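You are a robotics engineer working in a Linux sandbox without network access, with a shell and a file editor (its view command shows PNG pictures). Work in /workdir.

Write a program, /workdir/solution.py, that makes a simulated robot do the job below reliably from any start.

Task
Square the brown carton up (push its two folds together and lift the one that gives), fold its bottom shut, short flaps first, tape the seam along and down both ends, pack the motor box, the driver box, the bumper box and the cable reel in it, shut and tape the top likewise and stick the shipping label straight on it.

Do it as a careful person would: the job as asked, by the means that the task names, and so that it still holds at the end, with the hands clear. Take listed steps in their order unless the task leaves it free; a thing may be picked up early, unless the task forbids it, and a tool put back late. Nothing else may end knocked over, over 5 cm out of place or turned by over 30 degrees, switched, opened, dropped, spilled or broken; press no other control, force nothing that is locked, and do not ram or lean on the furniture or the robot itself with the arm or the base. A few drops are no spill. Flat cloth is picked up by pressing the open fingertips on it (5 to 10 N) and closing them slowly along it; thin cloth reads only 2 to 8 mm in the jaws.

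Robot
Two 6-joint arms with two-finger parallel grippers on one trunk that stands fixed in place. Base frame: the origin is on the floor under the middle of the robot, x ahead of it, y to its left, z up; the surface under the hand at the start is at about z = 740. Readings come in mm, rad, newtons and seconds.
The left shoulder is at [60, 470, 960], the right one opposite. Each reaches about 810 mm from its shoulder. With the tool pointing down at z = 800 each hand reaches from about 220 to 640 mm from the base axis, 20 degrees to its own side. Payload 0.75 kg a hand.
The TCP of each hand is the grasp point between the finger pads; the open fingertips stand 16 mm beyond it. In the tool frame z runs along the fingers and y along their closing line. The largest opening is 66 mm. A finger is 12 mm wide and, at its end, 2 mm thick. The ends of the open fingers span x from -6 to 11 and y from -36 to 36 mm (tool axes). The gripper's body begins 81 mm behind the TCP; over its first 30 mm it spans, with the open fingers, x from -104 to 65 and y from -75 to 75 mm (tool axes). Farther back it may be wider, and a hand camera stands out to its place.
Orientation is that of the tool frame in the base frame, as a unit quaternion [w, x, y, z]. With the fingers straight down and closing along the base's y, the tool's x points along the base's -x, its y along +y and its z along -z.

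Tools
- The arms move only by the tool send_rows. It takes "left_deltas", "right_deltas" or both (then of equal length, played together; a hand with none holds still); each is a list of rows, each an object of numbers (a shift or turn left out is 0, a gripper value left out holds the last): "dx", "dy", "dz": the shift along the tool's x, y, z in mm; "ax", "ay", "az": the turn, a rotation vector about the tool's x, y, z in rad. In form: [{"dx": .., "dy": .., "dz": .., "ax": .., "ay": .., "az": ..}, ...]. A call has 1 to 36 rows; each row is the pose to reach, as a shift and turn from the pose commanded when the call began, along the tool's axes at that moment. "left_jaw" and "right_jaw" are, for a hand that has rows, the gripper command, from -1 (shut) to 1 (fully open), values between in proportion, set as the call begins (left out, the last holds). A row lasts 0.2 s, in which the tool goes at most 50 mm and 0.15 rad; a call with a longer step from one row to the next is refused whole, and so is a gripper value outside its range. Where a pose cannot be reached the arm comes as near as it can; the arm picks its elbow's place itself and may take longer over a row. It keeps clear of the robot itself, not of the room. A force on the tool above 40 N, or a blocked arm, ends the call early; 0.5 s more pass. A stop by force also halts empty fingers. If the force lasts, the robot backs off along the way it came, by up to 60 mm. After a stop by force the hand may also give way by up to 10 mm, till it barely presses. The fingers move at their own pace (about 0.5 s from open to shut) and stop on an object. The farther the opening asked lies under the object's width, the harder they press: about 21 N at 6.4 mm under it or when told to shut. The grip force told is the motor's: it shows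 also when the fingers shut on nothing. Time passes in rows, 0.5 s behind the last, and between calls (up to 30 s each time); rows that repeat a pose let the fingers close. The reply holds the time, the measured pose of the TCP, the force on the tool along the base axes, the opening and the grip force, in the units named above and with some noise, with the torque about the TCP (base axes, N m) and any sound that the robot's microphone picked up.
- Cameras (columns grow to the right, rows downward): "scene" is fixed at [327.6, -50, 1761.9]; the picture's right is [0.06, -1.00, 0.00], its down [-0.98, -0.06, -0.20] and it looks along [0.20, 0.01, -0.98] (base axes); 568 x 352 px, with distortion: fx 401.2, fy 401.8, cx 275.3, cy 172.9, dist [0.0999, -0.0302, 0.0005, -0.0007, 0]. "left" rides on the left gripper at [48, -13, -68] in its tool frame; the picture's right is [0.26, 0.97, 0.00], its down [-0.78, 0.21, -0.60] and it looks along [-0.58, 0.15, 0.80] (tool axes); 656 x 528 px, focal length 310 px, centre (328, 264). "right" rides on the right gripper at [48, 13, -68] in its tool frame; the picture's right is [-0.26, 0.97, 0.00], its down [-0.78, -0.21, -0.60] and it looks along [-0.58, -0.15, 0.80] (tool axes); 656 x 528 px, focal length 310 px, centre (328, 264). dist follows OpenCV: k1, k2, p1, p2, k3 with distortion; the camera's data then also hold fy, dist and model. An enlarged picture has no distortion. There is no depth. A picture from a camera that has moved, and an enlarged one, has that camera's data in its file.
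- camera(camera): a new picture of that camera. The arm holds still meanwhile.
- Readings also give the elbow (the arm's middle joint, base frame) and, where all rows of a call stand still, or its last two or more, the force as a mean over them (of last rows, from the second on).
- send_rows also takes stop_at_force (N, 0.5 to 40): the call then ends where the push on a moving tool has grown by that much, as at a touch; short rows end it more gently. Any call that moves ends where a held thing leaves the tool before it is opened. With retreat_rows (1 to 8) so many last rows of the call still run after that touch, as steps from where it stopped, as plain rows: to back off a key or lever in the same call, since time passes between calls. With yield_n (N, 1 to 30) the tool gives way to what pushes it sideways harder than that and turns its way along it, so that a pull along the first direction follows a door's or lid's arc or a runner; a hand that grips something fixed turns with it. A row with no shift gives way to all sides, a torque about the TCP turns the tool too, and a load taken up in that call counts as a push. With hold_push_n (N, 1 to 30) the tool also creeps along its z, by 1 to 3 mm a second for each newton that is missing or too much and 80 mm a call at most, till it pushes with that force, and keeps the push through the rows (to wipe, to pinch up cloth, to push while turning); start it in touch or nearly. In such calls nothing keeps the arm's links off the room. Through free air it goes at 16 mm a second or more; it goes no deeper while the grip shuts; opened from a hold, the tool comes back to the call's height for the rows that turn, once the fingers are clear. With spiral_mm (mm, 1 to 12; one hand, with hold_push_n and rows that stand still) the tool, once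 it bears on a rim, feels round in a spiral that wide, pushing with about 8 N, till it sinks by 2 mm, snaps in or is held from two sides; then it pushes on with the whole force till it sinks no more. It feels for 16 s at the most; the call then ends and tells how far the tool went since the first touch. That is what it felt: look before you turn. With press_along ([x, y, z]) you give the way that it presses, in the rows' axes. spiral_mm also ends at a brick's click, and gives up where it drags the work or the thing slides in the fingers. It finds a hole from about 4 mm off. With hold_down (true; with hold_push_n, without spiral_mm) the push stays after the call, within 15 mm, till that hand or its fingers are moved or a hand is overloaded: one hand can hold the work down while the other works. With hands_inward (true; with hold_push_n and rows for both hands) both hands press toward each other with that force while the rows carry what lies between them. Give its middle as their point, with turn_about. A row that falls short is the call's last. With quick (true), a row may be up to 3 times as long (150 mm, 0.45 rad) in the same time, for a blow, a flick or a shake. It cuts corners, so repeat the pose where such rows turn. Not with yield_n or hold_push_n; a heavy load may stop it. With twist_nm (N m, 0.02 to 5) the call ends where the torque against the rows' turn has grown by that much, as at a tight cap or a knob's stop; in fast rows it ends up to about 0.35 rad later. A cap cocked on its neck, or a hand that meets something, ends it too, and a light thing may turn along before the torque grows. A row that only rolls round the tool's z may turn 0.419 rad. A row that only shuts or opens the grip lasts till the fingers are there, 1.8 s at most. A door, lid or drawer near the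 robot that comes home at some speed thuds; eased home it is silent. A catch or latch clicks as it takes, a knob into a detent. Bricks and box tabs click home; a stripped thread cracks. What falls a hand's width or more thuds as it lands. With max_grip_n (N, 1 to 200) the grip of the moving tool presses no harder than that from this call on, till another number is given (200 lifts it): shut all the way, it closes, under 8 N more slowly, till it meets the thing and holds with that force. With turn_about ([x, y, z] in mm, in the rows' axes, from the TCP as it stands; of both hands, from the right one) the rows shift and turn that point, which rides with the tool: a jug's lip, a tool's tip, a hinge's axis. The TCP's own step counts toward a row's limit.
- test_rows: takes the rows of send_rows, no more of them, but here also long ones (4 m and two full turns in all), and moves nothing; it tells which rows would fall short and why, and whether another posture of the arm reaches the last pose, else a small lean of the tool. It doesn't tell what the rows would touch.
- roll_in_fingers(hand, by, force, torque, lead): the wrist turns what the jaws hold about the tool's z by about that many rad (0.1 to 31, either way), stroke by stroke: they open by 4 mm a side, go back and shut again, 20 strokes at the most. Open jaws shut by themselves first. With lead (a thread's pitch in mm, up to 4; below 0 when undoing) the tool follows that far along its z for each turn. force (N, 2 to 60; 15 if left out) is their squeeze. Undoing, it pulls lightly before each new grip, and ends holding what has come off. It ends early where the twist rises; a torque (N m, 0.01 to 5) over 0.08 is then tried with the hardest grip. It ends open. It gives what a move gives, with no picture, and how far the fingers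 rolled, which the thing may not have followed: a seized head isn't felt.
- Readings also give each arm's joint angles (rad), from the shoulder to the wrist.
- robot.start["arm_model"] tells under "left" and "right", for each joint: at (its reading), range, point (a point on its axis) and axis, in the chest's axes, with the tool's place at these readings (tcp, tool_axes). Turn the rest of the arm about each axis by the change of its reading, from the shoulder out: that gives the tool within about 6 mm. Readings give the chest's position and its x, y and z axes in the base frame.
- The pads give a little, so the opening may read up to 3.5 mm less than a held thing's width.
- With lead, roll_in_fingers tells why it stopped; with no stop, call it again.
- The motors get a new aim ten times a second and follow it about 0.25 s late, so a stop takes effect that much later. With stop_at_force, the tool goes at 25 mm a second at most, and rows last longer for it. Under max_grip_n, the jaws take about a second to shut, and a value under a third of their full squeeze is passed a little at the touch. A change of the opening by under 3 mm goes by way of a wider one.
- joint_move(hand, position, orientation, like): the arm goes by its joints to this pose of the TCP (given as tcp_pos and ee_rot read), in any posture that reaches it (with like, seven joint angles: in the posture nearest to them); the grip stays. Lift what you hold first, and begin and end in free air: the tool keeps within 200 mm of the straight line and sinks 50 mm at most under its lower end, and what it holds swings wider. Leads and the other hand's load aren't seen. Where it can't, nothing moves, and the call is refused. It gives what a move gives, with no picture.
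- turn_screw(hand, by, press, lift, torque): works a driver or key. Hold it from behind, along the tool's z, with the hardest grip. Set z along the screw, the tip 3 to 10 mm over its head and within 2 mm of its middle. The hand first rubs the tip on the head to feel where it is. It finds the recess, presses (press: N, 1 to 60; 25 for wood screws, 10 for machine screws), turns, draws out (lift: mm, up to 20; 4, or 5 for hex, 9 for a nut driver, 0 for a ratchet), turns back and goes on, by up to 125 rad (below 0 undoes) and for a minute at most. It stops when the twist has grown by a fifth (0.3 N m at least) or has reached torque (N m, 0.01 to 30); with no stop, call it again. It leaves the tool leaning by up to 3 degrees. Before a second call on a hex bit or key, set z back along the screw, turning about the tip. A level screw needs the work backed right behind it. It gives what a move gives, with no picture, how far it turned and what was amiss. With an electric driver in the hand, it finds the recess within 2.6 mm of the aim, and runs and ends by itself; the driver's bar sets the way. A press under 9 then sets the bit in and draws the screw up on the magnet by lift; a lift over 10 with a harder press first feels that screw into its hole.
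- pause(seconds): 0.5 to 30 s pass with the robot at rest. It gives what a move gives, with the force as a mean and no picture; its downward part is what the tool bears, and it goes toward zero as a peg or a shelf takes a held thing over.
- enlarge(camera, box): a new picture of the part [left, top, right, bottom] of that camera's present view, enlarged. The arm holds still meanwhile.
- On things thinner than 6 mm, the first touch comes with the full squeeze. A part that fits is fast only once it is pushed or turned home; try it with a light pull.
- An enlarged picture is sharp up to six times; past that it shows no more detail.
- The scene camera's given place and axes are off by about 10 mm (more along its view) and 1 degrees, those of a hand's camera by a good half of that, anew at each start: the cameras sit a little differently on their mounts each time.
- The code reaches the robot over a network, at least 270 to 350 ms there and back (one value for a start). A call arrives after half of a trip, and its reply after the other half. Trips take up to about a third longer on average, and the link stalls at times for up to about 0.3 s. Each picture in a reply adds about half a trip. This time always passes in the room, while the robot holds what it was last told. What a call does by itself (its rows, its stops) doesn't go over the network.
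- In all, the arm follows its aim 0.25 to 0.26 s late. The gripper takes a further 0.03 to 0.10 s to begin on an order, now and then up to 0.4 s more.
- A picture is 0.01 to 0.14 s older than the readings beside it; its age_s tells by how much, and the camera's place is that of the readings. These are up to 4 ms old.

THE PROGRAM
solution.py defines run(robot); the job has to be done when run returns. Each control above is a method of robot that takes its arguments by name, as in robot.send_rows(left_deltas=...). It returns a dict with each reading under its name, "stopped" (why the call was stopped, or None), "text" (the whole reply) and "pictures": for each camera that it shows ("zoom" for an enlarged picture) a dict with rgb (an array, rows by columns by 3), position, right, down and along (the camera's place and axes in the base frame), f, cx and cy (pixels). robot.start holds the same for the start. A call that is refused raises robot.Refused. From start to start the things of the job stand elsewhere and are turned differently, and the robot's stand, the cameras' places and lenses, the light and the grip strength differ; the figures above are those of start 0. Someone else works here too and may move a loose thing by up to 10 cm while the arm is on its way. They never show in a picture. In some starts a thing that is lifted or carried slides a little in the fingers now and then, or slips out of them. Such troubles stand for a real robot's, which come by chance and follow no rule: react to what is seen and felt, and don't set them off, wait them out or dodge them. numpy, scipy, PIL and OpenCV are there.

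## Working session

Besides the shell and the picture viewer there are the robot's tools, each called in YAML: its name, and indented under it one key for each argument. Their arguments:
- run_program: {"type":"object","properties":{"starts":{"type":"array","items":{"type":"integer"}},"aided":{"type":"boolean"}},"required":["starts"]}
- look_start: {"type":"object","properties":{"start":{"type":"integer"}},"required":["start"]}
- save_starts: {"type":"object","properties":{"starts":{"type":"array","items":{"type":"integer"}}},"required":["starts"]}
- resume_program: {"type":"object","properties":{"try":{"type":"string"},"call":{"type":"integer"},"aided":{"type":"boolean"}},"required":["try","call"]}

Start 0 reads:
time: 0.0
left_tcp_pos: [324.4, 140.4, 1009.7]
left_ee_rot: [-0.008, 0.002, 1.0, 0.009]
left_ft_force: [-0.5, 0.8, -0.2]
left_ft_torque: [-0.01, -0.02, -0.02]
left_width: 65.9
left_gripper_force: 0.2
left_joint angles: [0.894, 0.237, 0.0, 1.426, 0.002, 1.501, 0.89]
left_elbow: [139.9, 370.0, 1238.0]
right_tcp_pos: [372.3, -187.8, 975.8]
right_ee_rot: [-0.008, -0.002, 1.0, -0.007]
right_ft_force: [0.5, 0.3, 0.6]
right_ft_torque: [0.0, -0.02, 0.03]
right_width: 65.9
right_gripper_force: 0.0
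right_joint angles: [0.735, 0.248, 0.0, 1.527, 0.002, 1.388, 0.73]
right_elbow: [158.0, -382.0, 1236.1]
chest position: [-0.1, 0.0, 960.2]
chest axes: [[1.0, 0.0, 0.0], [0.0, 1.0, 0.0], [0.0, 0.0, 1.0]]
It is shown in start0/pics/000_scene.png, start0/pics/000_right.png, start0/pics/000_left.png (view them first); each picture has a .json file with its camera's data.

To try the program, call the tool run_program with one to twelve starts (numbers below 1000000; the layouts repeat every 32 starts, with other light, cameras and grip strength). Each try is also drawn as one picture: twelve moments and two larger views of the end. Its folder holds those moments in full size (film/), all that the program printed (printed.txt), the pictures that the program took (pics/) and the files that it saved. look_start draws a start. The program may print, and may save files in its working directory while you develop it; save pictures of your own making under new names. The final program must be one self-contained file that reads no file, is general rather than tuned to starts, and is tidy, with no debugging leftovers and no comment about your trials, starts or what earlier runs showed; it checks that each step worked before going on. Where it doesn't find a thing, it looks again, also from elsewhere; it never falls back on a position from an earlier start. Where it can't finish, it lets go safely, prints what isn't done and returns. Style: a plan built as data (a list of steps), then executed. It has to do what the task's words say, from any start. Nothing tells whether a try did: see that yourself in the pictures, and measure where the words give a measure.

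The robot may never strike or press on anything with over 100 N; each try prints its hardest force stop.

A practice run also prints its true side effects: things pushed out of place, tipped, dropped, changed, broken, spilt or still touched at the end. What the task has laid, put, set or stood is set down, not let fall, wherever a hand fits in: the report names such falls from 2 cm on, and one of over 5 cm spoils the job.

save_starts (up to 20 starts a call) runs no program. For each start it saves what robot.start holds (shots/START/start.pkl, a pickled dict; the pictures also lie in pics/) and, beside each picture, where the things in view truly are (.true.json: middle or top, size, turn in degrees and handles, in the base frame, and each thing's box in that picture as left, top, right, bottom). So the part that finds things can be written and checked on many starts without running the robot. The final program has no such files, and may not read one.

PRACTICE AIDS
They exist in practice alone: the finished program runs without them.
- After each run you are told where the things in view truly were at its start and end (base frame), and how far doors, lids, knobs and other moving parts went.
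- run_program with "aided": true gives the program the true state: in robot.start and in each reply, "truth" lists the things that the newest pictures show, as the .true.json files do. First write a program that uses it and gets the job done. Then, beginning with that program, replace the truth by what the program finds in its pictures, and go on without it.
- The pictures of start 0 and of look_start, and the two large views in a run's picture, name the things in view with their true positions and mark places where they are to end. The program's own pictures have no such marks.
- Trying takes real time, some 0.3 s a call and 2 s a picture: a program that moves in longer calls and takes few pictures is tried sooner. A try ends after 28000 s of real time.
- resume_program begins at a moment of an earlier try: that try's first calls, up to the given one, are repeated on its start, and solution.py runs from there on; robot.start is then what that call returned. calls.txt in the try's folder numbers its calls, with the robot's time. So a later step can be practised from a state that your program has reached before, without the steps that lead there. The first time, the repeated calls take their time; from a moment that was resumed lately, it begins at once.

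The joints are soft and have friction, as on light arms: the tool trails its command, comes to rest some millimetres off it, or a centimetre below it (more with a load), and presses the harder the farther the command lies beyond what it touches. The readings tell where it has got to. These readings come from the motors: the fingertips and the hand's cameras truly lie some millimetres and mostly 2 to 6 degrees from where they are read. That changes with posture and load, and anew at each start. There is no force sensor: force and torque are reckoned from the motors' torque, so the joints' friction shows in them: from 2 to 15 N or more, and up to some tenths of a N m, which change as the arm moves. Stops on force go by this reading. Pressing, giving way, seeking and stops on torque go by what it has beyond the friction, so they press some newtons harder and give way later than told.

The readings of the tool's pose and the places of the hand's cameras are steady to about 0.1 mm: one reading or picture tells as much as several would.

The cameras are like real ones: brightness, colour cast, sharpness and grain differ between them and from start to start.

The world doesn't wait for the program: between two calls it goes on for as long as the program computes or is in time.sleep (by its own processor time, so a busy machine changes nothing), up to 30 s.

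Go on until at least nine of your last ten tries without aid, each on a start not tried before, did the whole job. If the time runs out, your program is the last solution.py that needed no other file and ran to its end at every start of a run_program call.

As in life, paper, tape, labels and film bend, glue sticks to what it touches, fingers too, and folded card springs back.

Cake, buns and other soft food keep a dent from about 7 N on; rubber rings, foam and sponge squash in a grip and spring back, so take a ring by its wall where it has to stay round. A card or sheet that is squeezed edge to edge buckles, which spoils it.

```bash
cd /workdir && ls -laR . | head -50 && cat start0/pics/*.json && nproc && free -g && python3 -V
```

```text
.:
total 16
drwxr-xr-x  4 agent agent 4096 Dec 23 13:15 .
drwxr-xr-x 22 root  root  4096 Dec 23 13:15 ..
drwxr-xr-x  2 agent agent 4096 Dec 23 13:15 pics
drwxr-xr-x  3 agent agent 4096 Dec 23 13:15 start0

./pics:
total 8
drwxr-xr-x 2 agent agent 4096 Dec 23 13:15 .
drwxr-xr-x 4 agent agent 4096 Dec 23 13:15 ..

./start0:
total 12
drwxr-xr-x 3 agent agent 4096 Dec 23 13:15 .
drwxr-xr-x 4 agent agent 4096 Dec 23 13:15 ..
drwxr-xr-x 2 agent agent 4096 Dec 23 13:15 pics

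./start0/pics:
total 1248
drwxr-xr-x 2 agent agent   4096 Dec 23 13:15 .
drwxr-xr-x 3 agent agent   4096 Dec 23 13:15 ..
-rw-r--r-- 1 agent agent    195 Jan  1  1970 000_left.json
-rw-r--r-- 1 agent agent 503899 Jan  1  1970 000_left.png
-rw-r--r-- 1 agent agent    198 Jan  1  1970 000_right.json
-rw-r--r-- 1 agent agent 425947 Jan  1  1970 000_right.png
-rw-r--r-- 1 agent agent    275 Jan  1  1970 000_scene.json
-rw-r--r-- 1 agent agent 322626 Jan  1  1970 000_scene.png
{"position": [278.2, 127.0, 1078.4], "right": [-0.2525, 0.9673, 0.0208], "down": [0.7857, 0.1924, 0.588], "along": [0.5647, 0.1648, -0.8086], "f": 309.8, "cx": 328.0, "cy": 264.0, "age_s": 0.051}{"position": [324.6, -174.0, 1043.6], "right": [0.2517, 0.9676, -0.018], "down": [0.7862, -0.1936, 0.5868], "along": [0.5643, -0.1618, -0.8096], "f": 309.8, "cx": 328.0, "cy": 264.0, "age_s": 0.052}{"position": [327.6, -50.0, 1761.9], "right": [0.0589, -0.9983, 0.0], "down": [-0.9771, -0.0577, -0.2048], "along": [0.2044, 0.0121, -0.9788], "f": 401.2, "cx": 275.3, "cy": 172.9, "fy": 401.8, "dist": [0.0999, -0.0302, 0.0005, -0.0007, 0], "model": "radial", "age_s": 0.066}2
               total        used        free      shared  buff/cache   available
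Mem:               3           0           3           0           0           3
Swap:              0           0           0
Python 3.13.15
```

View /workdir/start0/pics/000_scene.png

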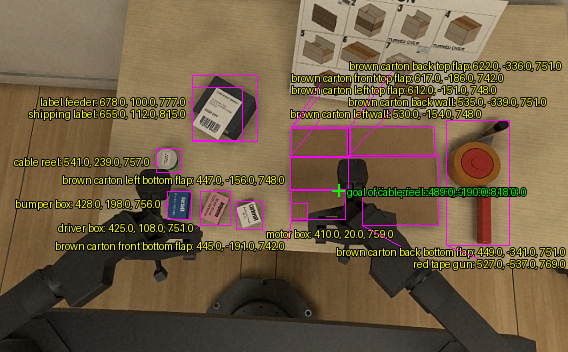

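View /workdir/start0/pics/000_right.png

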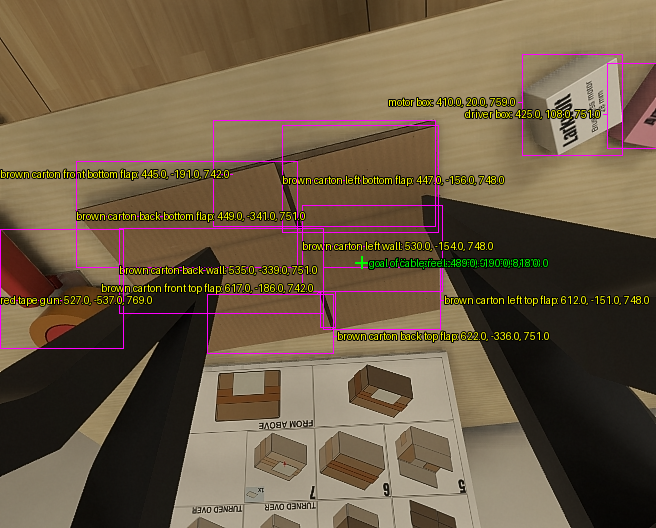

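View /workdir/start0/pics/000_left.png

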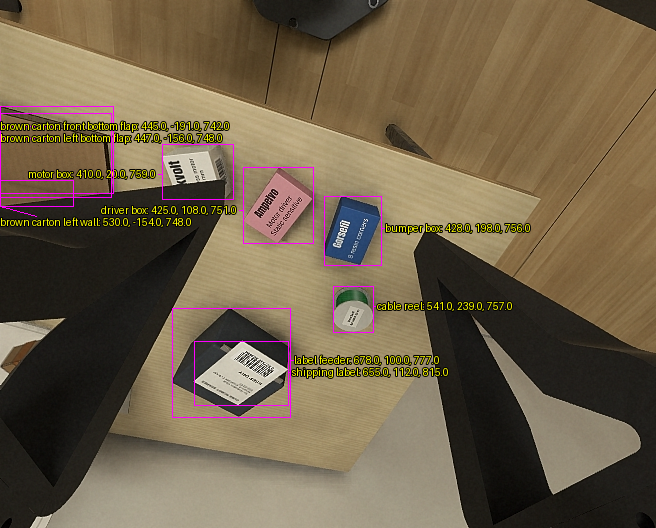

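save_starts:
  starts: [0,1,2,3,4,5,6,7,8,9,10,11,12,13,14,15]

```text
shots/0: start.pkl, pics/000_scene.true.json, pics/000_right.true.json, pics/000_left.true.json
shots/1: start.pkl, pics/000_scene.true.json, pics/000_right.true.json, pics/000_left.true.json
shots/2: start.pkl, pics/000_scene.true.json, pics/000_right.true.json, pics/000_left.true.json
shots/3: start.pkl, pics/000_scene.true.json, pics/000_right.true.json, pics/000_left.true.json
shots/4: start.pkl, pics/000_scene.true.json, pics/000_right.true.json, pics/000_left.true.json
shots/5: start.pkl, pics/000_scene.true.json, pics/000_right.true.json, pics/000_left.true.json
shots/6: start.pkl, pics/000_scene.true.json, pics/000_right.true.json, pics/000_left.true.json
shots/7: start.pkl, pics/000_scene.true.json, pics/000_right.true.json, pics/000_left.true.json
shots/8: start.pkl, pics/000_scene.true.json, pics/000_right.true.json, pics/000_left.true.json
shots/9: start.pkl, pics/000_scene.true.json, pics/000_right.true.json, pics/000_left.true.json
shots/10: start.pkl, pics/000_scene.true.json, pics/000_right.true.json, pics/000_left.true.json
shots/11: start.pkl, pics/000_scene.true.json, pics/000_right.true.json, pics/000_left.true.json
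shots/12: start.pkl, pics/000_scene.true.json, pics/000_right.true.json, pics/000_left.true.json
shots/13: start.pkl, pics/000_scene.true.json, pics/000_right.true.json, pics/000_left.true.json
shots/14: start.pkl, pics/000_scene.true.json, pics/000_right.true.json, pics/000_left.true.json
shots/15: start.pkl, pics/000_scene.true.json, pics/000_right.true.json, pics/000_left.true.json
```

```bash
cd /workdir && ls -R shots/0 && python3 -c "
import json,pickle
for t in json.load(open('shots/0/pics/000_scene.true.json')): print(t)
" ; cat shots/0/pics/000_scene.true.json; python3 -c "
import pickle,pprint
s=pickle.load(open('shots/0/start.pkl','rb'))
for k,v in s.items():
    if k=='pictures':
        for c,p in v.items(): print(c,{a:(b if a!='rgb' else b.shape) for a,b in p.items()})
    else: print(k,v)
"; pip list 2>/dev/null
```

```text
shots/0:
pics
start.pkl

shots/0/pics:
000_left.json
000_left.png
000_left.true.json
000_right.json
000_right.png
000_right.true.json
000_scene.json
000_scene.png
000_scene.true.json
time_s
things
{"time_s": 0.0, "things": [{"name": "motor box", "centre": [410.0, 20.0, 759.0], "size": [52.0, 48.0, 38.0], "yaw": -157.0, "tilt": 0, "foot_top_z": [740.0, 778.0], "box": [236, 201, 262, 229]}, {"name": "brown carton inside", "top": [489.0, -190.0, 818.0], "size": [208.0, 138.0], "yaw": -88.0}, {"name": "driver box", "centre": [425.0, 108.0, 751.0], "size": [72.0, 48.0, 22.0], "yaw": 159.0, "tilt": 0, "foot_top_z": [740.0, 762.0], "box": [200, 191, 230, 225]}, {"name": "bumper box", "centre": [428.0, 198.0, 756.0], "size": [66.0, 46.0, 32.0], "yaw": 180.0, "tilt": 0, "foot_top_z": [740.0, 772.0], "box": [167, 191, 191, 219]}, {"name": "cable reel", "centre": [541.0, 239.0, 757.0], "size": [54.0, 54.0, 34.0], "yaw": 179.0, "tilt": 0, "foot_top_z":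 [740.0, 774.0], "box": [156, 148, 180, 172]}, {"name": "shipping label", "centre": [655.0, 112.0, 815.0], "size": [76.0, 114.0, 0.0], "yaw": -118.0, "tilt": 0, "foot_top_z": [814.0, 816.0], "box": [192, 87, 242, 140]}, {"name": "brown carton left bottom flap", "centre": [447.0, -156.0, 748.0], "handles": [[418.0, -181.0, 749.0]], "moves": "turns", "axis": [0.03, -1.0, 0.03], "pivot": [486.0, -155.0, 748.0], "now": 0.0, "shut_open": [90.0, 0.0], "box": [291, 189, 345, 219]}, {"name": "brown carton front bottom flap", "centre": [445.0, -191.0, 742.0], "handles": [[414.0, -157.0, 742.0]], "moves": "turns", "axis": [-0.03, 1.0, 0.0], "pivot": [483.0, -190.0, 742.0], "now": 0.0, "shut_open": [90.0, 0.0], "box": [291, 203, 307, 221]}, {"name": "brown carton left wall", "centre": [530.0, -154.0, 748.0], "moves": "turns", "axis": [-1.0, -0.03, 0.0], "pivot": [532.0, -229.0, 749.0], "now": 2.0, "shut_open": [90.0, 0.0], "box": [290, 156, 348, 190]}, {"name": "brown carton back bottom flap", "centre": [449.0, -341.0, 751.0], "handles": [[420.0, -378.0, 751.0]], "moves": "turns", "axis": [0.03, -1.0, 0.0], "pivot": [487.0, -340.0, 751.0], "now": 0.0, "shut_open": [90.0, 0.0], "box": [362, 192, 438, 225]}, {"name": "brown carton back wall", "centre": [535.0, -339.0, 751.0], "moves": "turns", "axis": [-1.0, -0.03, 0.0], "pivot": [539.0, -449.0, 749.0], "now": 178.0, "shut_open": [90.0, 0.0], "box": [348, 155, 438, 195]}, {"name": "brown carton left top flap", "centre": [612.0, -151.0, 748.0], "handles": [[642.0, -150.0, 748.0]], "moves": "turns", "axis": [-0.03, 1.0, -0.03], "pivot": [574.0, -153.0, 748.0], "now": 0.0, "shut_open": [90.0, 0.0], "box": [291, 128, 347, 157]}, {"name": "brown carton front top flap", "centre": [617.0, -186.0, 742.0], "handles": [[647.0, -185.0, 742.0]],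 "moves": "turns", "axis": [0.03, -1.0, 0.0], "pivot": [579.0, -187.0, 742.0], "now": 0.0, "shut_open": [90.0, 0.0], "box": [291, 127, 350, 156]}, {"name": "brown carton back top flap", "centre": [622.0, -336.0, 751.0], "handles": [[651.0, -335.0, 751.0]], "moves": "turns", "axis": [-0.03, 1.0, 0.0], "pivot": [583.0, -337.0, 751.0], "now": 0.0, "shut_open": [90.0, 0.0], "box": [349, 127, 434, 157]}, {"name": "label feeder", "centre": [678.0, 100.0, 777.0], "size": [120.0, 118.0, 75.0], "yaw": -118.0, "tilt": 0, "foot_top_z": [740.0, 815.0], "box": [192, 75, 257, 141]}, {"name": "red tape gun", "centre": [527.0, -537.0, 769.0], "size": [307.0, 125.0, 58.0], "yaw": -3.0, "tilt": 0, "foot_top_z": [740.0, 798.0], "handles": [[433.0, -549.0, 769.0]], "box": [446, 120, 509, 245]}]}stopped None
text time: 0.0
left_tcp_pos: [324.4, 140.4, 1009.7]
left_ee_rot: [-0.008, 0.002, 1.0, 0.009]
left_ft_force: [-0.5, 0.8, -0.2]
left_ft_torque: [-0.01, -0.02, -0.02]
left_width: 65.9
left_gripper_force: 0.2
left_joint angles: [0.894, 0.237, 0.0, 1.426, 0.002, 1.501, 0.89]
left_elbow: [139.9, 370.0, 1238.0]
right_tcp_pos: [372.3, -187.8, 975.8]
right_ee_rot: [-0.008, -0.002, 1.0, -0.007]
right_ft_force: [0.5, 0.3, 0.6]
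right_ft_torque: [0.0, -0.02, 0.03]
right_width: 65.9
right_gripper_force: 0.0
right_joint angles: [0.735, 0.248, 0.0, 1.527, 0.002, 1.388, 0.73]
right_elbow: [158.0, -382.0, 1236.1]
chest position: [-0.1, 0.0, 960.2]
chest axes: [[1.0, 0.0, 0.0], [0.0, 1.0, 0.0], [0.0, 0.0, 1.0]]
time 0.0
left_tcp_pos [324.4, 140.4, 1009.7]
left_ee_rot [-0.008, 0.002, 1.0, 0.009]
left_ft_force [-0.5, 0.8, -0.2]
left_ft_torque [-0.01, -0.02, -0.02]
left_width 65.9
left_gripper_force 0.2
left_joint angles [0.894, 0.237, 0.0, 1.426, 0.002, 1.501, 0.89]
left_elbow [139.9, 370.0, 1238.0]
right_tcp_pos [372.3, -187.8, 975.8]
right_ee_rot [-0.008, -0.002, 1.0, -0.007]
right_ft_force [0.5, 0.3, 0.6]
right_ft_torque [0.0, -0.02, 0.03]
right_width 65.9
right_gripper_force 0.0
right_joint angles [0.735, 0.248, 0.0, 1.527, 0.002, 1.388, 0.73]
right_elbow [158.0, -382.0, 1236.1]
chest position [-0.1, 0.0, 960.2]
chest axes [[1.0, 0.0, 0.0], [0.0, 1.0, 0.0], [0.0, 0.0, 1.0]]
scene {'position': array([ 327.6,  -50. , 1761.9]), 'right': array([ 0.0589, -0.9983,  0.    ]), 'down': array([-0.9771, -0.0577, -0.2048]), 'along': array([ 0.2044,  0.0121, -0.9788]), 'f': 401.2, 'cx': 275.3, 'cy': 172.9, 'fy': 401.8, 'dist': array([ 0.0999, -0.0302,  0.0005, -0.0007,  0.    ]), 'model': 'radial', 'age_s': 0.066, 'rgb': (352, 568, 3)}
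right {'position': array([ 324.6, -174. , 1043.6]), 'right': array([ 0.2517,  0.9676, -0.018 ]), 'down': array([ 0.7862, -0.1936,  0.5868]), 'along': array([ 0.5643, -0.1618, -0.8096]), 'f': 309.8, 'cx': 328.0, 'cy': 264.0, 'age_s': 0.052, 'rgb': (528, 656, 3)}
left {'position': array([ 278.2,  127. , 1078.4]), 'right': array([-0.2525,  0.9673,  0.0208]), 'down': array([0.7857, 0.1924, 0.588 ]), 'along': array([ 0.5647,  0.1648, -0.8086]), 'f': 309.8, 'cx': 328.0, 'cy': 264.0, 'age_s': 0.051, 'rgb': (528, 656, 3)}
arm_model {'left': {'at': [0.89431, 0.23789, 0.0, 1.42663, 0.00105, 1.50116, 0.89012], 'range': [[-3.05433, 3.05433], [-1.81514, 1.22173], [0.0, 0.0], [0.03491, 3.10669], [-3.05433, 3.05433], [-1.8326, 2.19911], [-3.05433, 3.05433]], 'point': [[60.0, 470.0, -48.0], [60.0, 470.0, 0.0], [60.0, 470.0, 0.0], [140.5, 369.7, 277.5], [265.1, 214.5, 258.8], [327.5, 136.8, 249.4], [325.8, 138.7, 144.7]], 'axis': [[0.0, 0.0, -1.0], [0.7798, 0.626, 0.0], [0.0, 0.0, 0.0], [0.7798, 0.626, 0.0], [-0.6233, 0.7764, 0.0936], [0.7797, 0.6261, -0.0011], [0.0159, -0.0181, 0.9997]], 'slides': [False, False, False, False, False, False, False], 'tcp': [324.4, 140.4, 49.8], 'tool_axes': [[-0.9999, 0.0032, 0.0152], [0.0035, 0.9998, 0.018], [-0.0151, 0.0181, -0.9997]]}, 'right': {'at': [0.73478, 0.24819, 0.0, 1.52646, 0.00087, 1.38806, 0.72955], 'range': [[-3.05433, 3.05433], [-1.81514, 1.22173], [0.0, 0.0], [0.03491, 3.10669], [-3.05433, 3.05433], [-1.8326, 2.19911], [-3.05433, 3.05433]], 'point': [[60.0, -470.0, -48.1], [60.0, -470.0, 0.0], [60.0, -470.0, 0.0], [157.5, -381.9, 276.2], [302.8, -250.6, 235.7], [375.5, -185.0, 215.5], [373.8, -186.4, 110.7]], 'axis': [[0.0, 0.0, 1.0], [-0.6704, 0.742, 0.0], [0.0, 0.0, 0.0], [-0.6704, 0.742, 0.0], [0.7267, 0.6565, -0.2024], [-0.6702, 0.7421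, 0.0009], [-0.0163, -0.0135, -0.9998]], 'slides': [False, False, False, False, False, False, False], 'tcp': [372.3, -187.7, 15.8], 'tool_axes': [[-0.9999, -0.0041, 0.0155], [-0.0043, 0.9999, -0.0134], [-0.0155, -0.0135, -0.9998]]}}
```

save_starts:
  starts: [16,17,18,19,20,21,22,23,24,25,26,27,28,29,30,31]

```text
shots/16: start.pkl, pics/000_scene.true.json, pics/000_right.true.json, pics/000_left.true.json
shots/17: start.pkl, pics/000_scene.true.json, pics/000_right.true.json, pics/000_left.true.json
shots/18: start.pkl, pics/000_scene.true.json, pics/000_right.true.json, pics/000_left.true.json
shots/19: start.pkl, pics/000_scene.true.json, pics/000_right.true.json, pics/000_left.true.json
shots/20: start.pkl, pics/000_scene.true.json, pics/000_right.true.json, pics/000_left.true.json
shots/21: start.pkl, pics/000_scene.true.json, pics/000_right.true.json, pics/000_left.true.json
shots/22: start.pkl, pics/000_scene.true.json, pics/000_right.true.json, pics/000_left.true.json
shots/23: start.pkl, pics/000_scene.true.json, pics/000_right.true.json, pics/000_left.true.json
shots/24: start.pkl, pics/000_scene.true.json, pics/000_right.true.json, pics/000_left.true.json
shots/25: start.pkl, pics/000_scene.true.json, pics/000_right.true.json, pics/000_left.true.json
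shots/26: start.pkl, pics/000_scene.true.json, pics/000_right.true.json, pics/000_left.true.json
shots/27: start.pkl, pics/000_scene.true.json, pics/000_right.true.json, pics/000_left.true.json
shots/28: start.pkl, pics/000_scene.true.json, pics/000_right.true.json, pics/000_left.true.json
shots/29: start.pkl, pics/000_scene.true.json, pics/000_right.true.json, pics/000_left.true.json
shots/30: start.pkl, pics/000_scene.true.json, pics/000_right.true.json, pics/000_left.true.json
shots/31: start.pkl, pics/000_scene.true.json, pics/000_right.true.json, pics/000_left.true.json
```

```bash
cd /workdir && mkdir -p v && python3 -c "
from PIL import Image
for k in range(2):
    W=Image.new('RGB',(568*4,352*4))
    for i in range(16):
        im=Image.open(f'shots/{k*16+i}/pics/000_scene.png'); 
        W.paste(im,((i%4)*568,(i//4)*352))
    W.save(f'v/all{k}.png')
import json
for i in range(32):
    T={}
    for c in ('scene','left','right'):
        for t in json.load(open(f'shots/{i}/pics/000_{c}.true.json'))['things']: T[t['name']]=t
    s=f'{i} '
    for n in ['brown carton inside','red tape gun','shipping label']:
        t=T.get(n)
        if t: s+=f\" | {[int(x) for x in t.get('centre',t.get('top'))]} {[int(x) for x in t['size']]} {t['yaw']:.0f}\"
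    print(s)
"; python3 -c "import cv2,scipy,numpy;print(cv2.__version__,scipy.__version__,numpy.__version__)"; python3 -c "import mujoco"; python3 -c "import matplotlib"; which gcc
```

```text
0  | [489, -190, 818] [208, 138] -88 | [527, -537, 769] [307, 125, 58] -3 | [655, 112, 815] [76, 114, 0] -118
1  | [364, -7, 818] [208, 138] -110 | [580, 177, 815] [76, 114, 0] -97
2  | [374, -244, 818] [208, 138] -61 | [527, -559, 769] [307, 125, 58] -1 | [548, 19, 815] [76, 114, 0] -91
3  | [378, -75, 818] [208, 138] -90 | [550, 150, 815] [76, 114, 0] -90
4  | [478, -125, 818] [208, 138] -90 | [650, 100, 815] [76, 114, 0] -90
5  | [306, -163, 818] [208, 138] -76 | [542, 85, 815] [76, 114, 0] -79
6  | [350, -231, 818] [208, 138] -98 | [499, 78, 815] [76, 114, 0] -87
7  | [346, -125, 818] [208, 138] -52 | [593, 175, 815] [76, 114, 0] -93
8  | [455, -96, 818] [208, 138] -122 | [572, 118, 815] [76, 114, 0] -88
9  | [489, -142, 818] [208, 138] -109 | [487, -523, 769] [307, 125, 58] 6 | [567, 125, 815] [76, 114, 0] -93
10  | [428, -125, 818] [208, 138] -90 | [600, 100, 815] [76, 114, 0] -90
11  | [388, -86, 818] [208, 138] -60 | [581, 142, 815] [76, 114, 0] -93
12  | [402, -98, 818] [208, 138] -72 | [630, 99, 815] [76, 114, 0] -105
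13  | [428, -78, 818] [208, 138] -79 | [683, 199, 815] [76, 114, 0] -113
14  | [428, -175, 818] [208, 138] -90 | [504, -563, 769] [307, 125, 58] 5 | [600, 50, 815] [76, 114, 0] -90
15  | [406, -107, 818] [208, 138] -86 | [519, 151, 815] [76, 114, 0] -81
16  | [443, -97, 818] [208, 138] -82 | [639, 117, 815] [76, 114, 0] -73
17  | [395, -33, 818] [208, 138] -107 | [550, 284, 815] [76, 114, 0] -113
18  | [313, -123, 818] [208, 138] -87 | [562, 135, 815] [76, 114, 0] -87
19  | [427, -49, 818] [208, 138] -77 | [568, 186, 815] [76, 114, 0] -110
20  | [442, -122, 818] [208, 138] -96 | [578, 196, 815] [76, 114, 0] -124
21  | [369, -174, 818] [208, 138] -61 | [646, 94, 815] [76, 114, 0] -90
22  | [400, -75, 818] [208, 138] -64 | [646, 190, 815] [76, 114, 0] -67
23  | [412, -142, 818] [208, 138] -91 | [488, -520, 769] [307, 125, 58] 8 | [611, 164, 815] [76, 114, 0] -99
24  | [428, -175, 818] [208, 138] -90 | [504, -563, 769] [307, 125, 58] 5 | [600, 50, 815] [76, 114, 0] -90
25  | [378, -76, 818] [208, 138] -80 | [572, 126, 815] [76, 114, 0] -88
26  | [428, -75, 818] [208, 138] -90 | [600, 150, 815] [76, 114, 0] -90
27  | [432, -75, 818] [208, 138] -138 | [453, -442, 769] [307, 125, 58] 19 | [540, 183, 815] [76, 114, 0] -76
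28  | [428, -125, 818] [208, 138] -90 | [600, 100, 815] [76, 114, 0] -90
29  | [441, -7, 818] [208, 138] -94 | [598, 235, 815] [76, 114, 0] -94
30  | [401, -203, 818] [208, 138] -115 | [534, 116, 815] [76, 114, 0] -76
31  | [439, -161, 818] [208, 138] -91 | [550, 50, 815] [76, 114, 0] -90
4.12.0 1.16.1 2.3.5Traceback (most recent call last):
  File "<string>", line 1, in <module>
    import matplotlib
ModuleNotFoundError: No module named 'matplotlib'
which: no gcc in (/usr/local/sbin:/usr/local/bin:/usr/sbin:/usr/bin:/sbin:/bin)
```

View /workdir/v/all0.png

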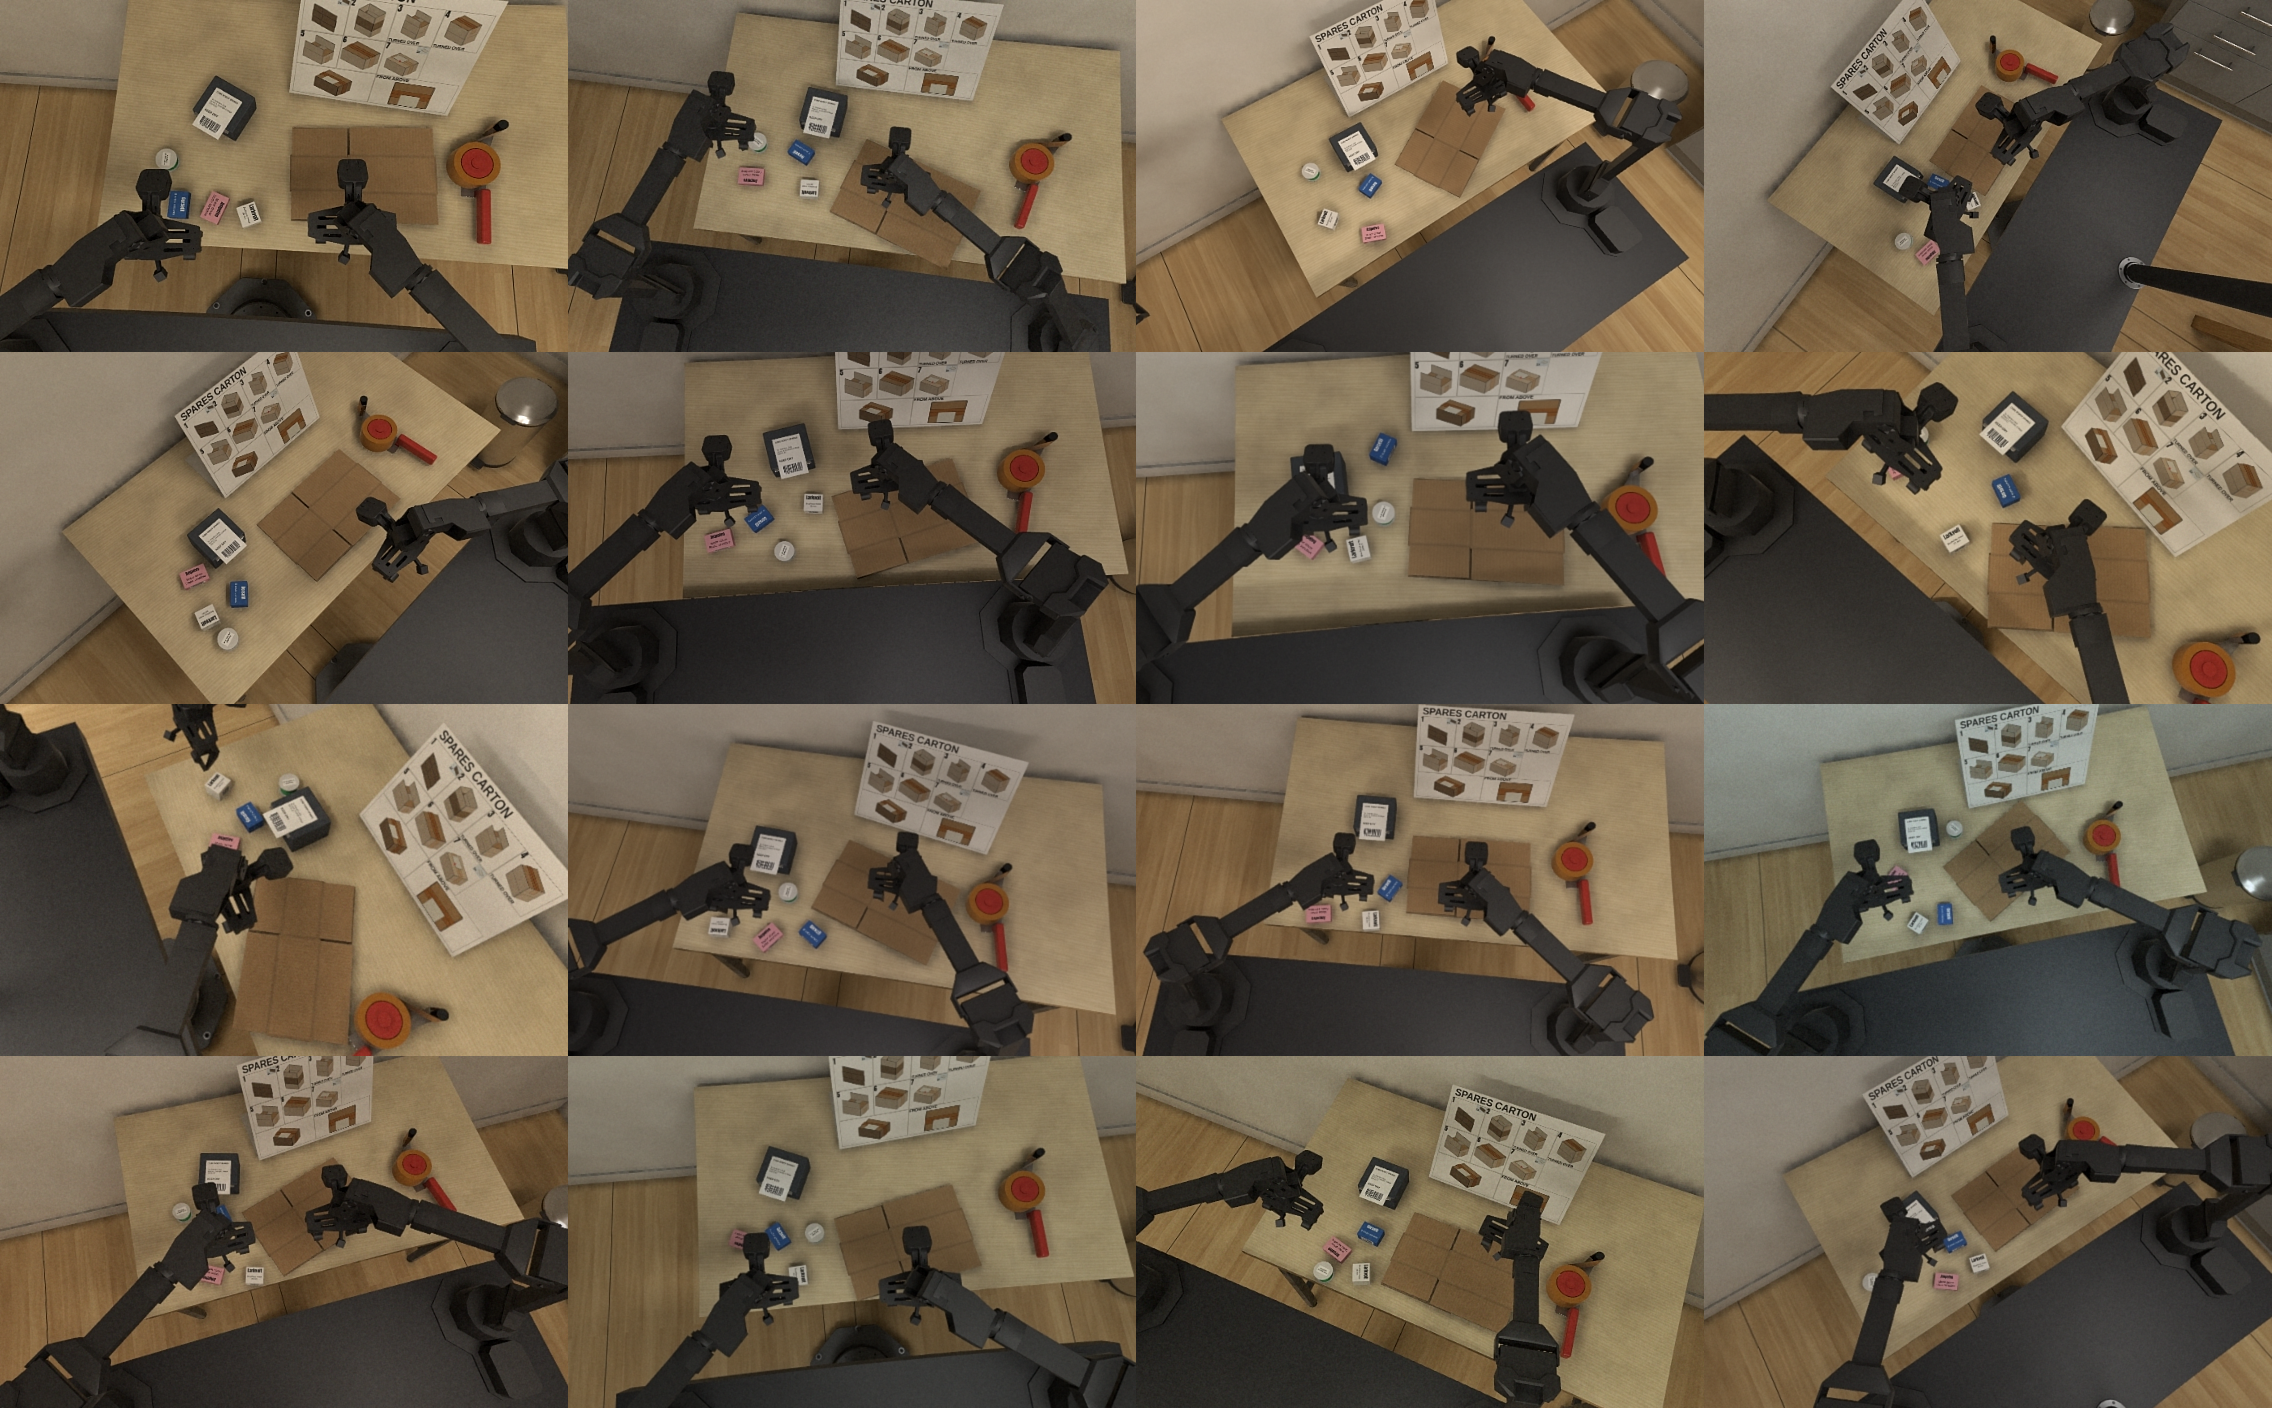

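```bash
cd /workdir && python3 -c "import mujoco; print(mujoco.__version__)"; python3 -c "
import json,pickle
for i in range(32):
    s=pickle.load(open(f'shots/{i}/start.pkl','rb'))
    p=s['pictures']['scene']
    print(i,p['position'],p['along'],p['f'],p['rgb'].shape,p.get('dist'),s['pictures']['left']['f'],s['chest position'],s['left_tcp_pos'],s['right_tcp_pos'], s['arm_model']['left']['point'][1])
names=set()
for i in range(32):
    for c in ('scene','left','right'):
        for t in json.load(open(f'shots/{i}/pics/000_{c}.true.json'))['things']: names.add((t['name'],str(t.get('size'))))
for n in sorted(names): print(n)
"
```

```text
3.10.0
0 [ 327.6  -50.  1761.9] [ 0.2044  0.0121 -0.9788] 401.2 (352, 568, 3) [ 0.0999 -0.0302  0.0005 -0.0007  0.    ] 309.8 [-0.1, 0.0, 960.2] [324.4, 140.4, 1009.7] [372.3, -187.8, 975.8] [60.0, 470.0, 0.0]
1 [  96.5   43.5 2082.5] [ 0.2531  0.0331 -0.9669] 469.0 (352, 568, 3) [ 0.0999 -0.0302  0.0005 -0.0007  0.    ] 309.8 [0.1, -0.0, 959.9] [389.0, 348.1, 1078.6] [349.6, -34.8, 993.7] [60.0, 470.0, 0.0]
2 [  70.5  115.8 1926.5] [ 0.2762 -0.1837 -0.9434] 372.1 (352, 568, 3) [ 0.0999 -0.0302  0.0005 -0.0007  0.    ] 309.8 [0.0, -0.0, 959.9] [366.0, 662.9, 1003.0] [397.1, -317.9, 1007.0] [60.0, 470.0, 0.0]
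3 [ 231.9  181.8 1768.6] [ 0.1234 -0.1981 -0.9724] 283.1 (352, 568, 3) [ 0.0999 -0.0302  0.0005 -0.0007  0.    ] 309.8 [0.1, -0.1, 960.0] [318.3, 155.2, 1040.9] [279.9, -69.4, 1076.8] [60.0, 470.0, 0.0]
4 [ 250.7  288.4 1933.8] [ 0.2792 -0.2751 -0.92  ] 438.3 (352, 568, 3) [ 0.0999 -0.0302  0.0005 -0.0007  0.    ] 309.8 [-0.2, 0.0, 960.1] [313.8, 728.2, 992.6] [274.8, -89.4, 1050.4] [60.0, 470.0, 0.0]
5 [ 162.4  -54.1 1817.1] [ 0.1787 -0.0109 -0.9838] 380.9 (352, 568, 3) [ 0.0999 -0.0302  0.0005 -0.0007  0.    ] 309.8 [-0.2, 0.1, 959.9] [371.7, 189.9, 986.4] [388.8, -148.0, 969.9] [60.0, 470.0, 0.0]
6 [ 164.  -116.7 1768.4] [ 0.2383 -0.0227 -0.9709] 425.0 (352, 568, 3) [ 0.0999 -0.0302  0.0005 -0.0007  0.    ] 309.8 [0.1, 0.0, 960.0] [352.2, 13.1, 987.1] [359.3, -294.9, 1042.3] [60.0, 470.0, 0.0]
7 [ 164.   -95.5 1798.9] [ 0.1894  0.1654 -0.9679] 453.4 (352, 568, 3) [ 0.0999 -0.0302  0.0005 -0.0007  0.    ] 309.8 [-0.1, 0.1, 960.1] [301.6, 185.2, 1074.2] [339.3, -92.9, 984.6] [60.0, 470.0, 0.0]
8 [ 329.5 -347.9 1705.4] [ 0.1613  0.3529 -0.9217] 418.1 (352, 568, 3) [ 0.0999 -0.0302  0.0005 -0.0007  0.    ] 309.8 [0.1, 0.1, 959.9] [418.3, 237.8, 999.5] [340.9, -87.7, 975.1] [60.0, 470.0, 0.0]
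9 [  59.1 -176.3 2046.5] [ 0.3593  0.0536 -0.9317] 469.0 (352, 568, 3) [ 0.0999 -0.0302  0.0005 -0.0007  0.    ] 309.8 [0.0, -0.1, 959.9] [337.6, 104.1, 1001.0] [426.1, -246.7, 989.3] [60.0, 470.0, 0.0]
10 [  77.2  -64.9 2132. ] [ 0.2548  0.0218 -0.9668] 469.0 (352, 568, 3) [ 0.0999 -0.0302  0.0005 -0.0007  0.    ] 309.8 [-0.0, -0.0, 960.0] [331.0, 122.7, 992.2] [309.5, -170.8, 1064.7] [60.0, 470.0, 0.0]
11 [ 214.7   17.3 1813.4] [ 0.1972 -0.0378 -0.9796] 324.6 (352, 568, 3) [ 0.0999 -0.0302  0.0005 -0.0007  0.    ] 309.8 [0.2, -0.1, 960.2] [358.3, 216.2, 1027.2] [327.9, -130.8, 1003.6] [60.0, 470.0, 0.0]
12 [ 123.8   58.6 1770.7] [ 0.3176 -0.0793 -0.9449] 335.8 (352, 568, 3) [ 0.0999 -0.0302  0.0005 -0.0007  0.    ] 309.8 [0.1, -0.0, 959.8] [329.3, 129.4, 1034.8] [322.5, -143.5, 997.1] [60.0, 470.0, 0.0]
13 [ 315.    53.2 1819.8] [ 0.2005 -0.0196 -0.9795] 371.4 (352, 568, 3) [ 0.0999 -0.0302  0.0005 -0.0007  0.    ] 309.8 [-0.0, -0.1, 960.0] [358.3, 214.8, 976.4] [338.3, -96.9, 1022.5] [60.0, 470.0, 0.0]
14 [  18.5 -312.1 2034.4] [ 0.3535  0.1519 -0.923 ] 469.0 (352, 568, 3) [ 0.0999 -0.0302  0.0005 -0.0007  0.    ] 309.8 [-0.0, -0.0, 960.0] [333.9, 115.3, 1042.9] [475.0, -351.1, 967.8] [60.0, 470.0, 0.0]
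15 [ 177.9  161.1 1767.7] [ 0.2417 -0.1581 -0.9574] 317.6 (352, 568, 3) [ 0.0999 -0.0302  0.0005 -0.0007  0.    ] 309.8 [-0.0, 0.1, 959.8] [373.9, 185.8, 973.4] [323.1, -142.7, 1007.2] [60.0, 470.0, 0.0]
16 [  28.5 -164.  2142.4] [ 0.2968  0.0556 -0.9533] 469.0 (352, 568, 3) [ 0.0999 -0.0302  0.0005 -0.0007  0.    ] 309.8 [0.1, 0.1, 959.9] [388.5, 152.5, 947.2] [376.2, -180.3, 974.7] [60.0, 470.0, 0.0]
17 [ 164.9  322.2 1725.4] [ 0.2242 -0.2909 -0.9301] 370.9 (352, 568, 3) [ 0.0999 -0.0302  0.0005 -0.0007  0.    ] 309.8 [0.1, 0.0, 960.0] [430.7, 257.4, 996.4] [347.2, -56.3, 979.2] [60.0, 470.0, 0.0]
18 [ -73.4 -150.1 2057.8] [ 0.3189  0.1123 -0.9411] 469.0 (352, 568, 3) [ 0.0999 -0.0302  0.0005 -0.0007  0.    ] 309.8 [0.0, 0.1, 959.9] [310.3, 170.5, 1064.7] [391.8, -140.8, 974.9] [60.0, 470.0, 0.0]
19 [ 254.    95.1 1758.7] [ 0.2454 -0.0576 -0.9677] 358.9 (352, 568, 3) [ 0.0999 -0.0302  0.0005 -0.0007  0.    ] 309.8 [0.0, 0.2, 959.9] [374.6, 292.6, 1077.9] [344.8, -67.3, 985.3] [60.0, 470.0, 0.0]
20 [ 210.4  -11.  1742. ] [ 0.2447 -0.0351 -0.969 ] 434.8 (352, 568, 3) [ 0.0999 -0.0302  0.0005 -0.0007  0.    ] 309.8 [-0.1, 0.0, 959.8] [328.5, 131.3, 1010.9] [317.6, -155.6, 1035.1] [60.0, 470.0, 0.0]
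21 [ 323.6 -300.7 1808.9] [ 0.1458  0.1174 -0.9823] 433.2 (352, 568, 3) [ 0.0999 -0.0302  0.0005 -0.0007  0.    ] 309.8 [0.1, 0.0, 959.9] [329.4, 128.0, 1008.5] [266.2, -113.7, 1072.4] [60.0, 470.0, 0.0]
22 [ -25.9   75.4 2096.3] [ 0.3575 -0.032  -0.9334] 469.0 (352, 568, 3) [ 0.0999 -0.0302  0.0005 -0.0007  0.    ] 309.8 [0.0, -0.1, 959.9] [333.3, 252.4, 1018.9] [345.5, -67.1, 983.2] [60.0, 470.0, 0.0]
23 [-1.0000e-01  1.0950e+02  2.0358e+03] [ 0.3498 -0.1409 -0.9262] 469.0 (352, 568, 3) [ 0.0999 -0.0302  0.0005 -0.0007  0.    ] 309.8 [-0.1, 0.1, 960.2] [340.1, 96.5, 1020.1] [405.7, -228.5, 1004.5] [60.0, 470.0, 0.0]
24 [ 294.8  -94.7 1793.4] [ 0.1367  0.0034 -0.9906] 365.3 (352, 568, 3) [ 0.0999 -0.0302  0.0005 -0.0007  0.    ] 309.8 [0.1, 0.2, 960.0] [327.3, 134.5, 1045.0] [449.0, -301.2, 979.9] [60.0, 470.0, 0.0]
25 [ 266.9  -33.9 1787.6] [ 0.1351 -0.0095 -0.9908] 320.1 (352, 568, 3) [ 0.0999 -0.0302  0.0005 -0.0007  0.    ] 309.8 [-0.0, 0.1, 960.0] [315.2, 162.3, 1065.4] [278.4, -76.2, 1034.0] [60.0, 470.0, 0.0]
26 [ 284.8  -28.6 1774. ] [ 0.1734 -0.0364 -0.9842] 364.3 (352, 568, 3) [ 0.0999 -0.0302  0.0005 -0.0007  0.    ] 309.8 [0.1, 0.0, 960.0] [375.1, 183.0, 969.5] [334.7, -109.8, 1025.8] [60.0, 470.0, 0.0]
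27 [ 238.5 -257.7 1773.2] [ 0.2251  0.2302 -0.9467] 436.8 (352, 568, 3) [ 0.0999 -0.0302  0.0005 -0.0007  0.    ] 309.8 [0.1, 0.0, 960.1] [362.0, 207.8, 1010.5] [345.4, -64.2, 970.4] [60.0, 470.0, 0.0]
28 [ 281.  -282.8 1746.7] [ 0.1985  0.2586 -0.9454] 411.9 (352, 568, 3) [ 0.0999 -0.0302  0.0005 -0.0007  0.    ] 309.8 [-0.0, -0.0, 959.8] [332.8, 118.6, 1041.2] [328.8, -129.1, 1016.1] [60.0, 470.0, 0.0]
29 [ 263.4  234.5 1728.6] [ 0.2517 -0.2109 -0.9445] 362.0 (352, 568, 3) [ 0.0999 -0.0302  0.0005 -0.0007  0.    ] 309.8 [0.1, 0.0, 960.0] [343.2, 239.2, 1034.4] [351.2, -16.2, 1019.3] [60.0, 470.0, 0.0]
30 [ 109.1  -32.7 1727.2] [ 0.3506 -0.0247 -0.9362] 410.4 (352, 568, 3) [ 0.0999 -0.0302  0.0005 -0.0007  0.    ] 309.8 [-0.0, 0.0, 959.9] [342.2, 85.9, 1019.3] [430.0, -294.8, 991.1] [60.0, 470.0, 0.0]
31 [ 263.  -119.1 1769.8] [ 0.1776  0.0091 -0.9841] 469.0 (352, 568, 3) [ 0.0999 -0.0302  0.0005 -0.0007  0.    ] 309.8 [-0.1, 0.0, 960.1] [332.4, 119.5, 1040.4] [369.4, -194.1, 1024.6] [60.0, 470.0, 0.0]
('brown carton', '[220.0, 96.0, 4.0]')
('brown carton back bottom flap', 'None')
('brown carton back top flap', 'None')
('brown carton back wall', 'None')
('brown carton front bottom flap', 'None')
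('brown carton front top flap', 'None')
('brown carton inside', '[208.0, 138.0]')
('brown carton left bottom flap', 'None')
('brown carton left top flap', 'None')
('brown carton left wall', 'None')
('bumper box', '[66.0, 46.0, 32.0]')
('cable reel', '[54.0, 54.0, 34.0]')
('driver box', '[72.0, 48.0, 22.0]')
('label feeder', '[120.0, 118.0, 75.0]')
('leaflet', '[420.0, 193.0, 265.0]')
('motor box', '[52.0, 48.0, 38.0]')
('red tape gun', '[307.0, 125.0, 58.0]')
('shipping label', '[76.0, 114.0, 0.0]')
```

```bash
cd /workdir && cat > solution.py <<'EOF'
import numpy as np, os, time
def run(robot):
    print(os.getcwd(), [m for m in dir(robot) if not m.startswith('_')])
    r=robot.joint_move(hand='left',position=[330,450,1050],orientation=[0,0,1,0])
    print(r['text'], r.keys())
    r=robot.joint_move(hand='right',position=[400,-540,930],orientation=[0,0,1,0])
    print(r['text'])
    r=robot.camera(camera='right'); print(r['text'], r.keys())
    r=robot.joint_move(hand='right',position=[150,-800,1050],orientation=[0,0,1,0])
    r=robot.camera(camera='scene')
    for b in ([285,0,510,125],[290,0,400,65],[380,0,490,65],[290,50,400,115],[360,50,470,115],[420,110,540,250],[430,110,530,200],[180,70,270,150],[280,115,450,235],[150,140,270,235]):
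        r=robot.enlarge(camera='scene',box=b)
        print(r['text'],{k:(v if k!='rgb' else v.shape) for k,v in r['pictures']['zoom'].items()})
    print(r.get('truth'))
    r=robot.send_rows(left_deltas=[{'dz':10}]); print(r['text'], r.keys(), r['pictures'].keys())
    print(r.get('truth'))
    r=robot.test_rows(left_deltas=[{'dz':10},{'dx':-900}]); print(r)
EOF
```

```text
(no output)
```

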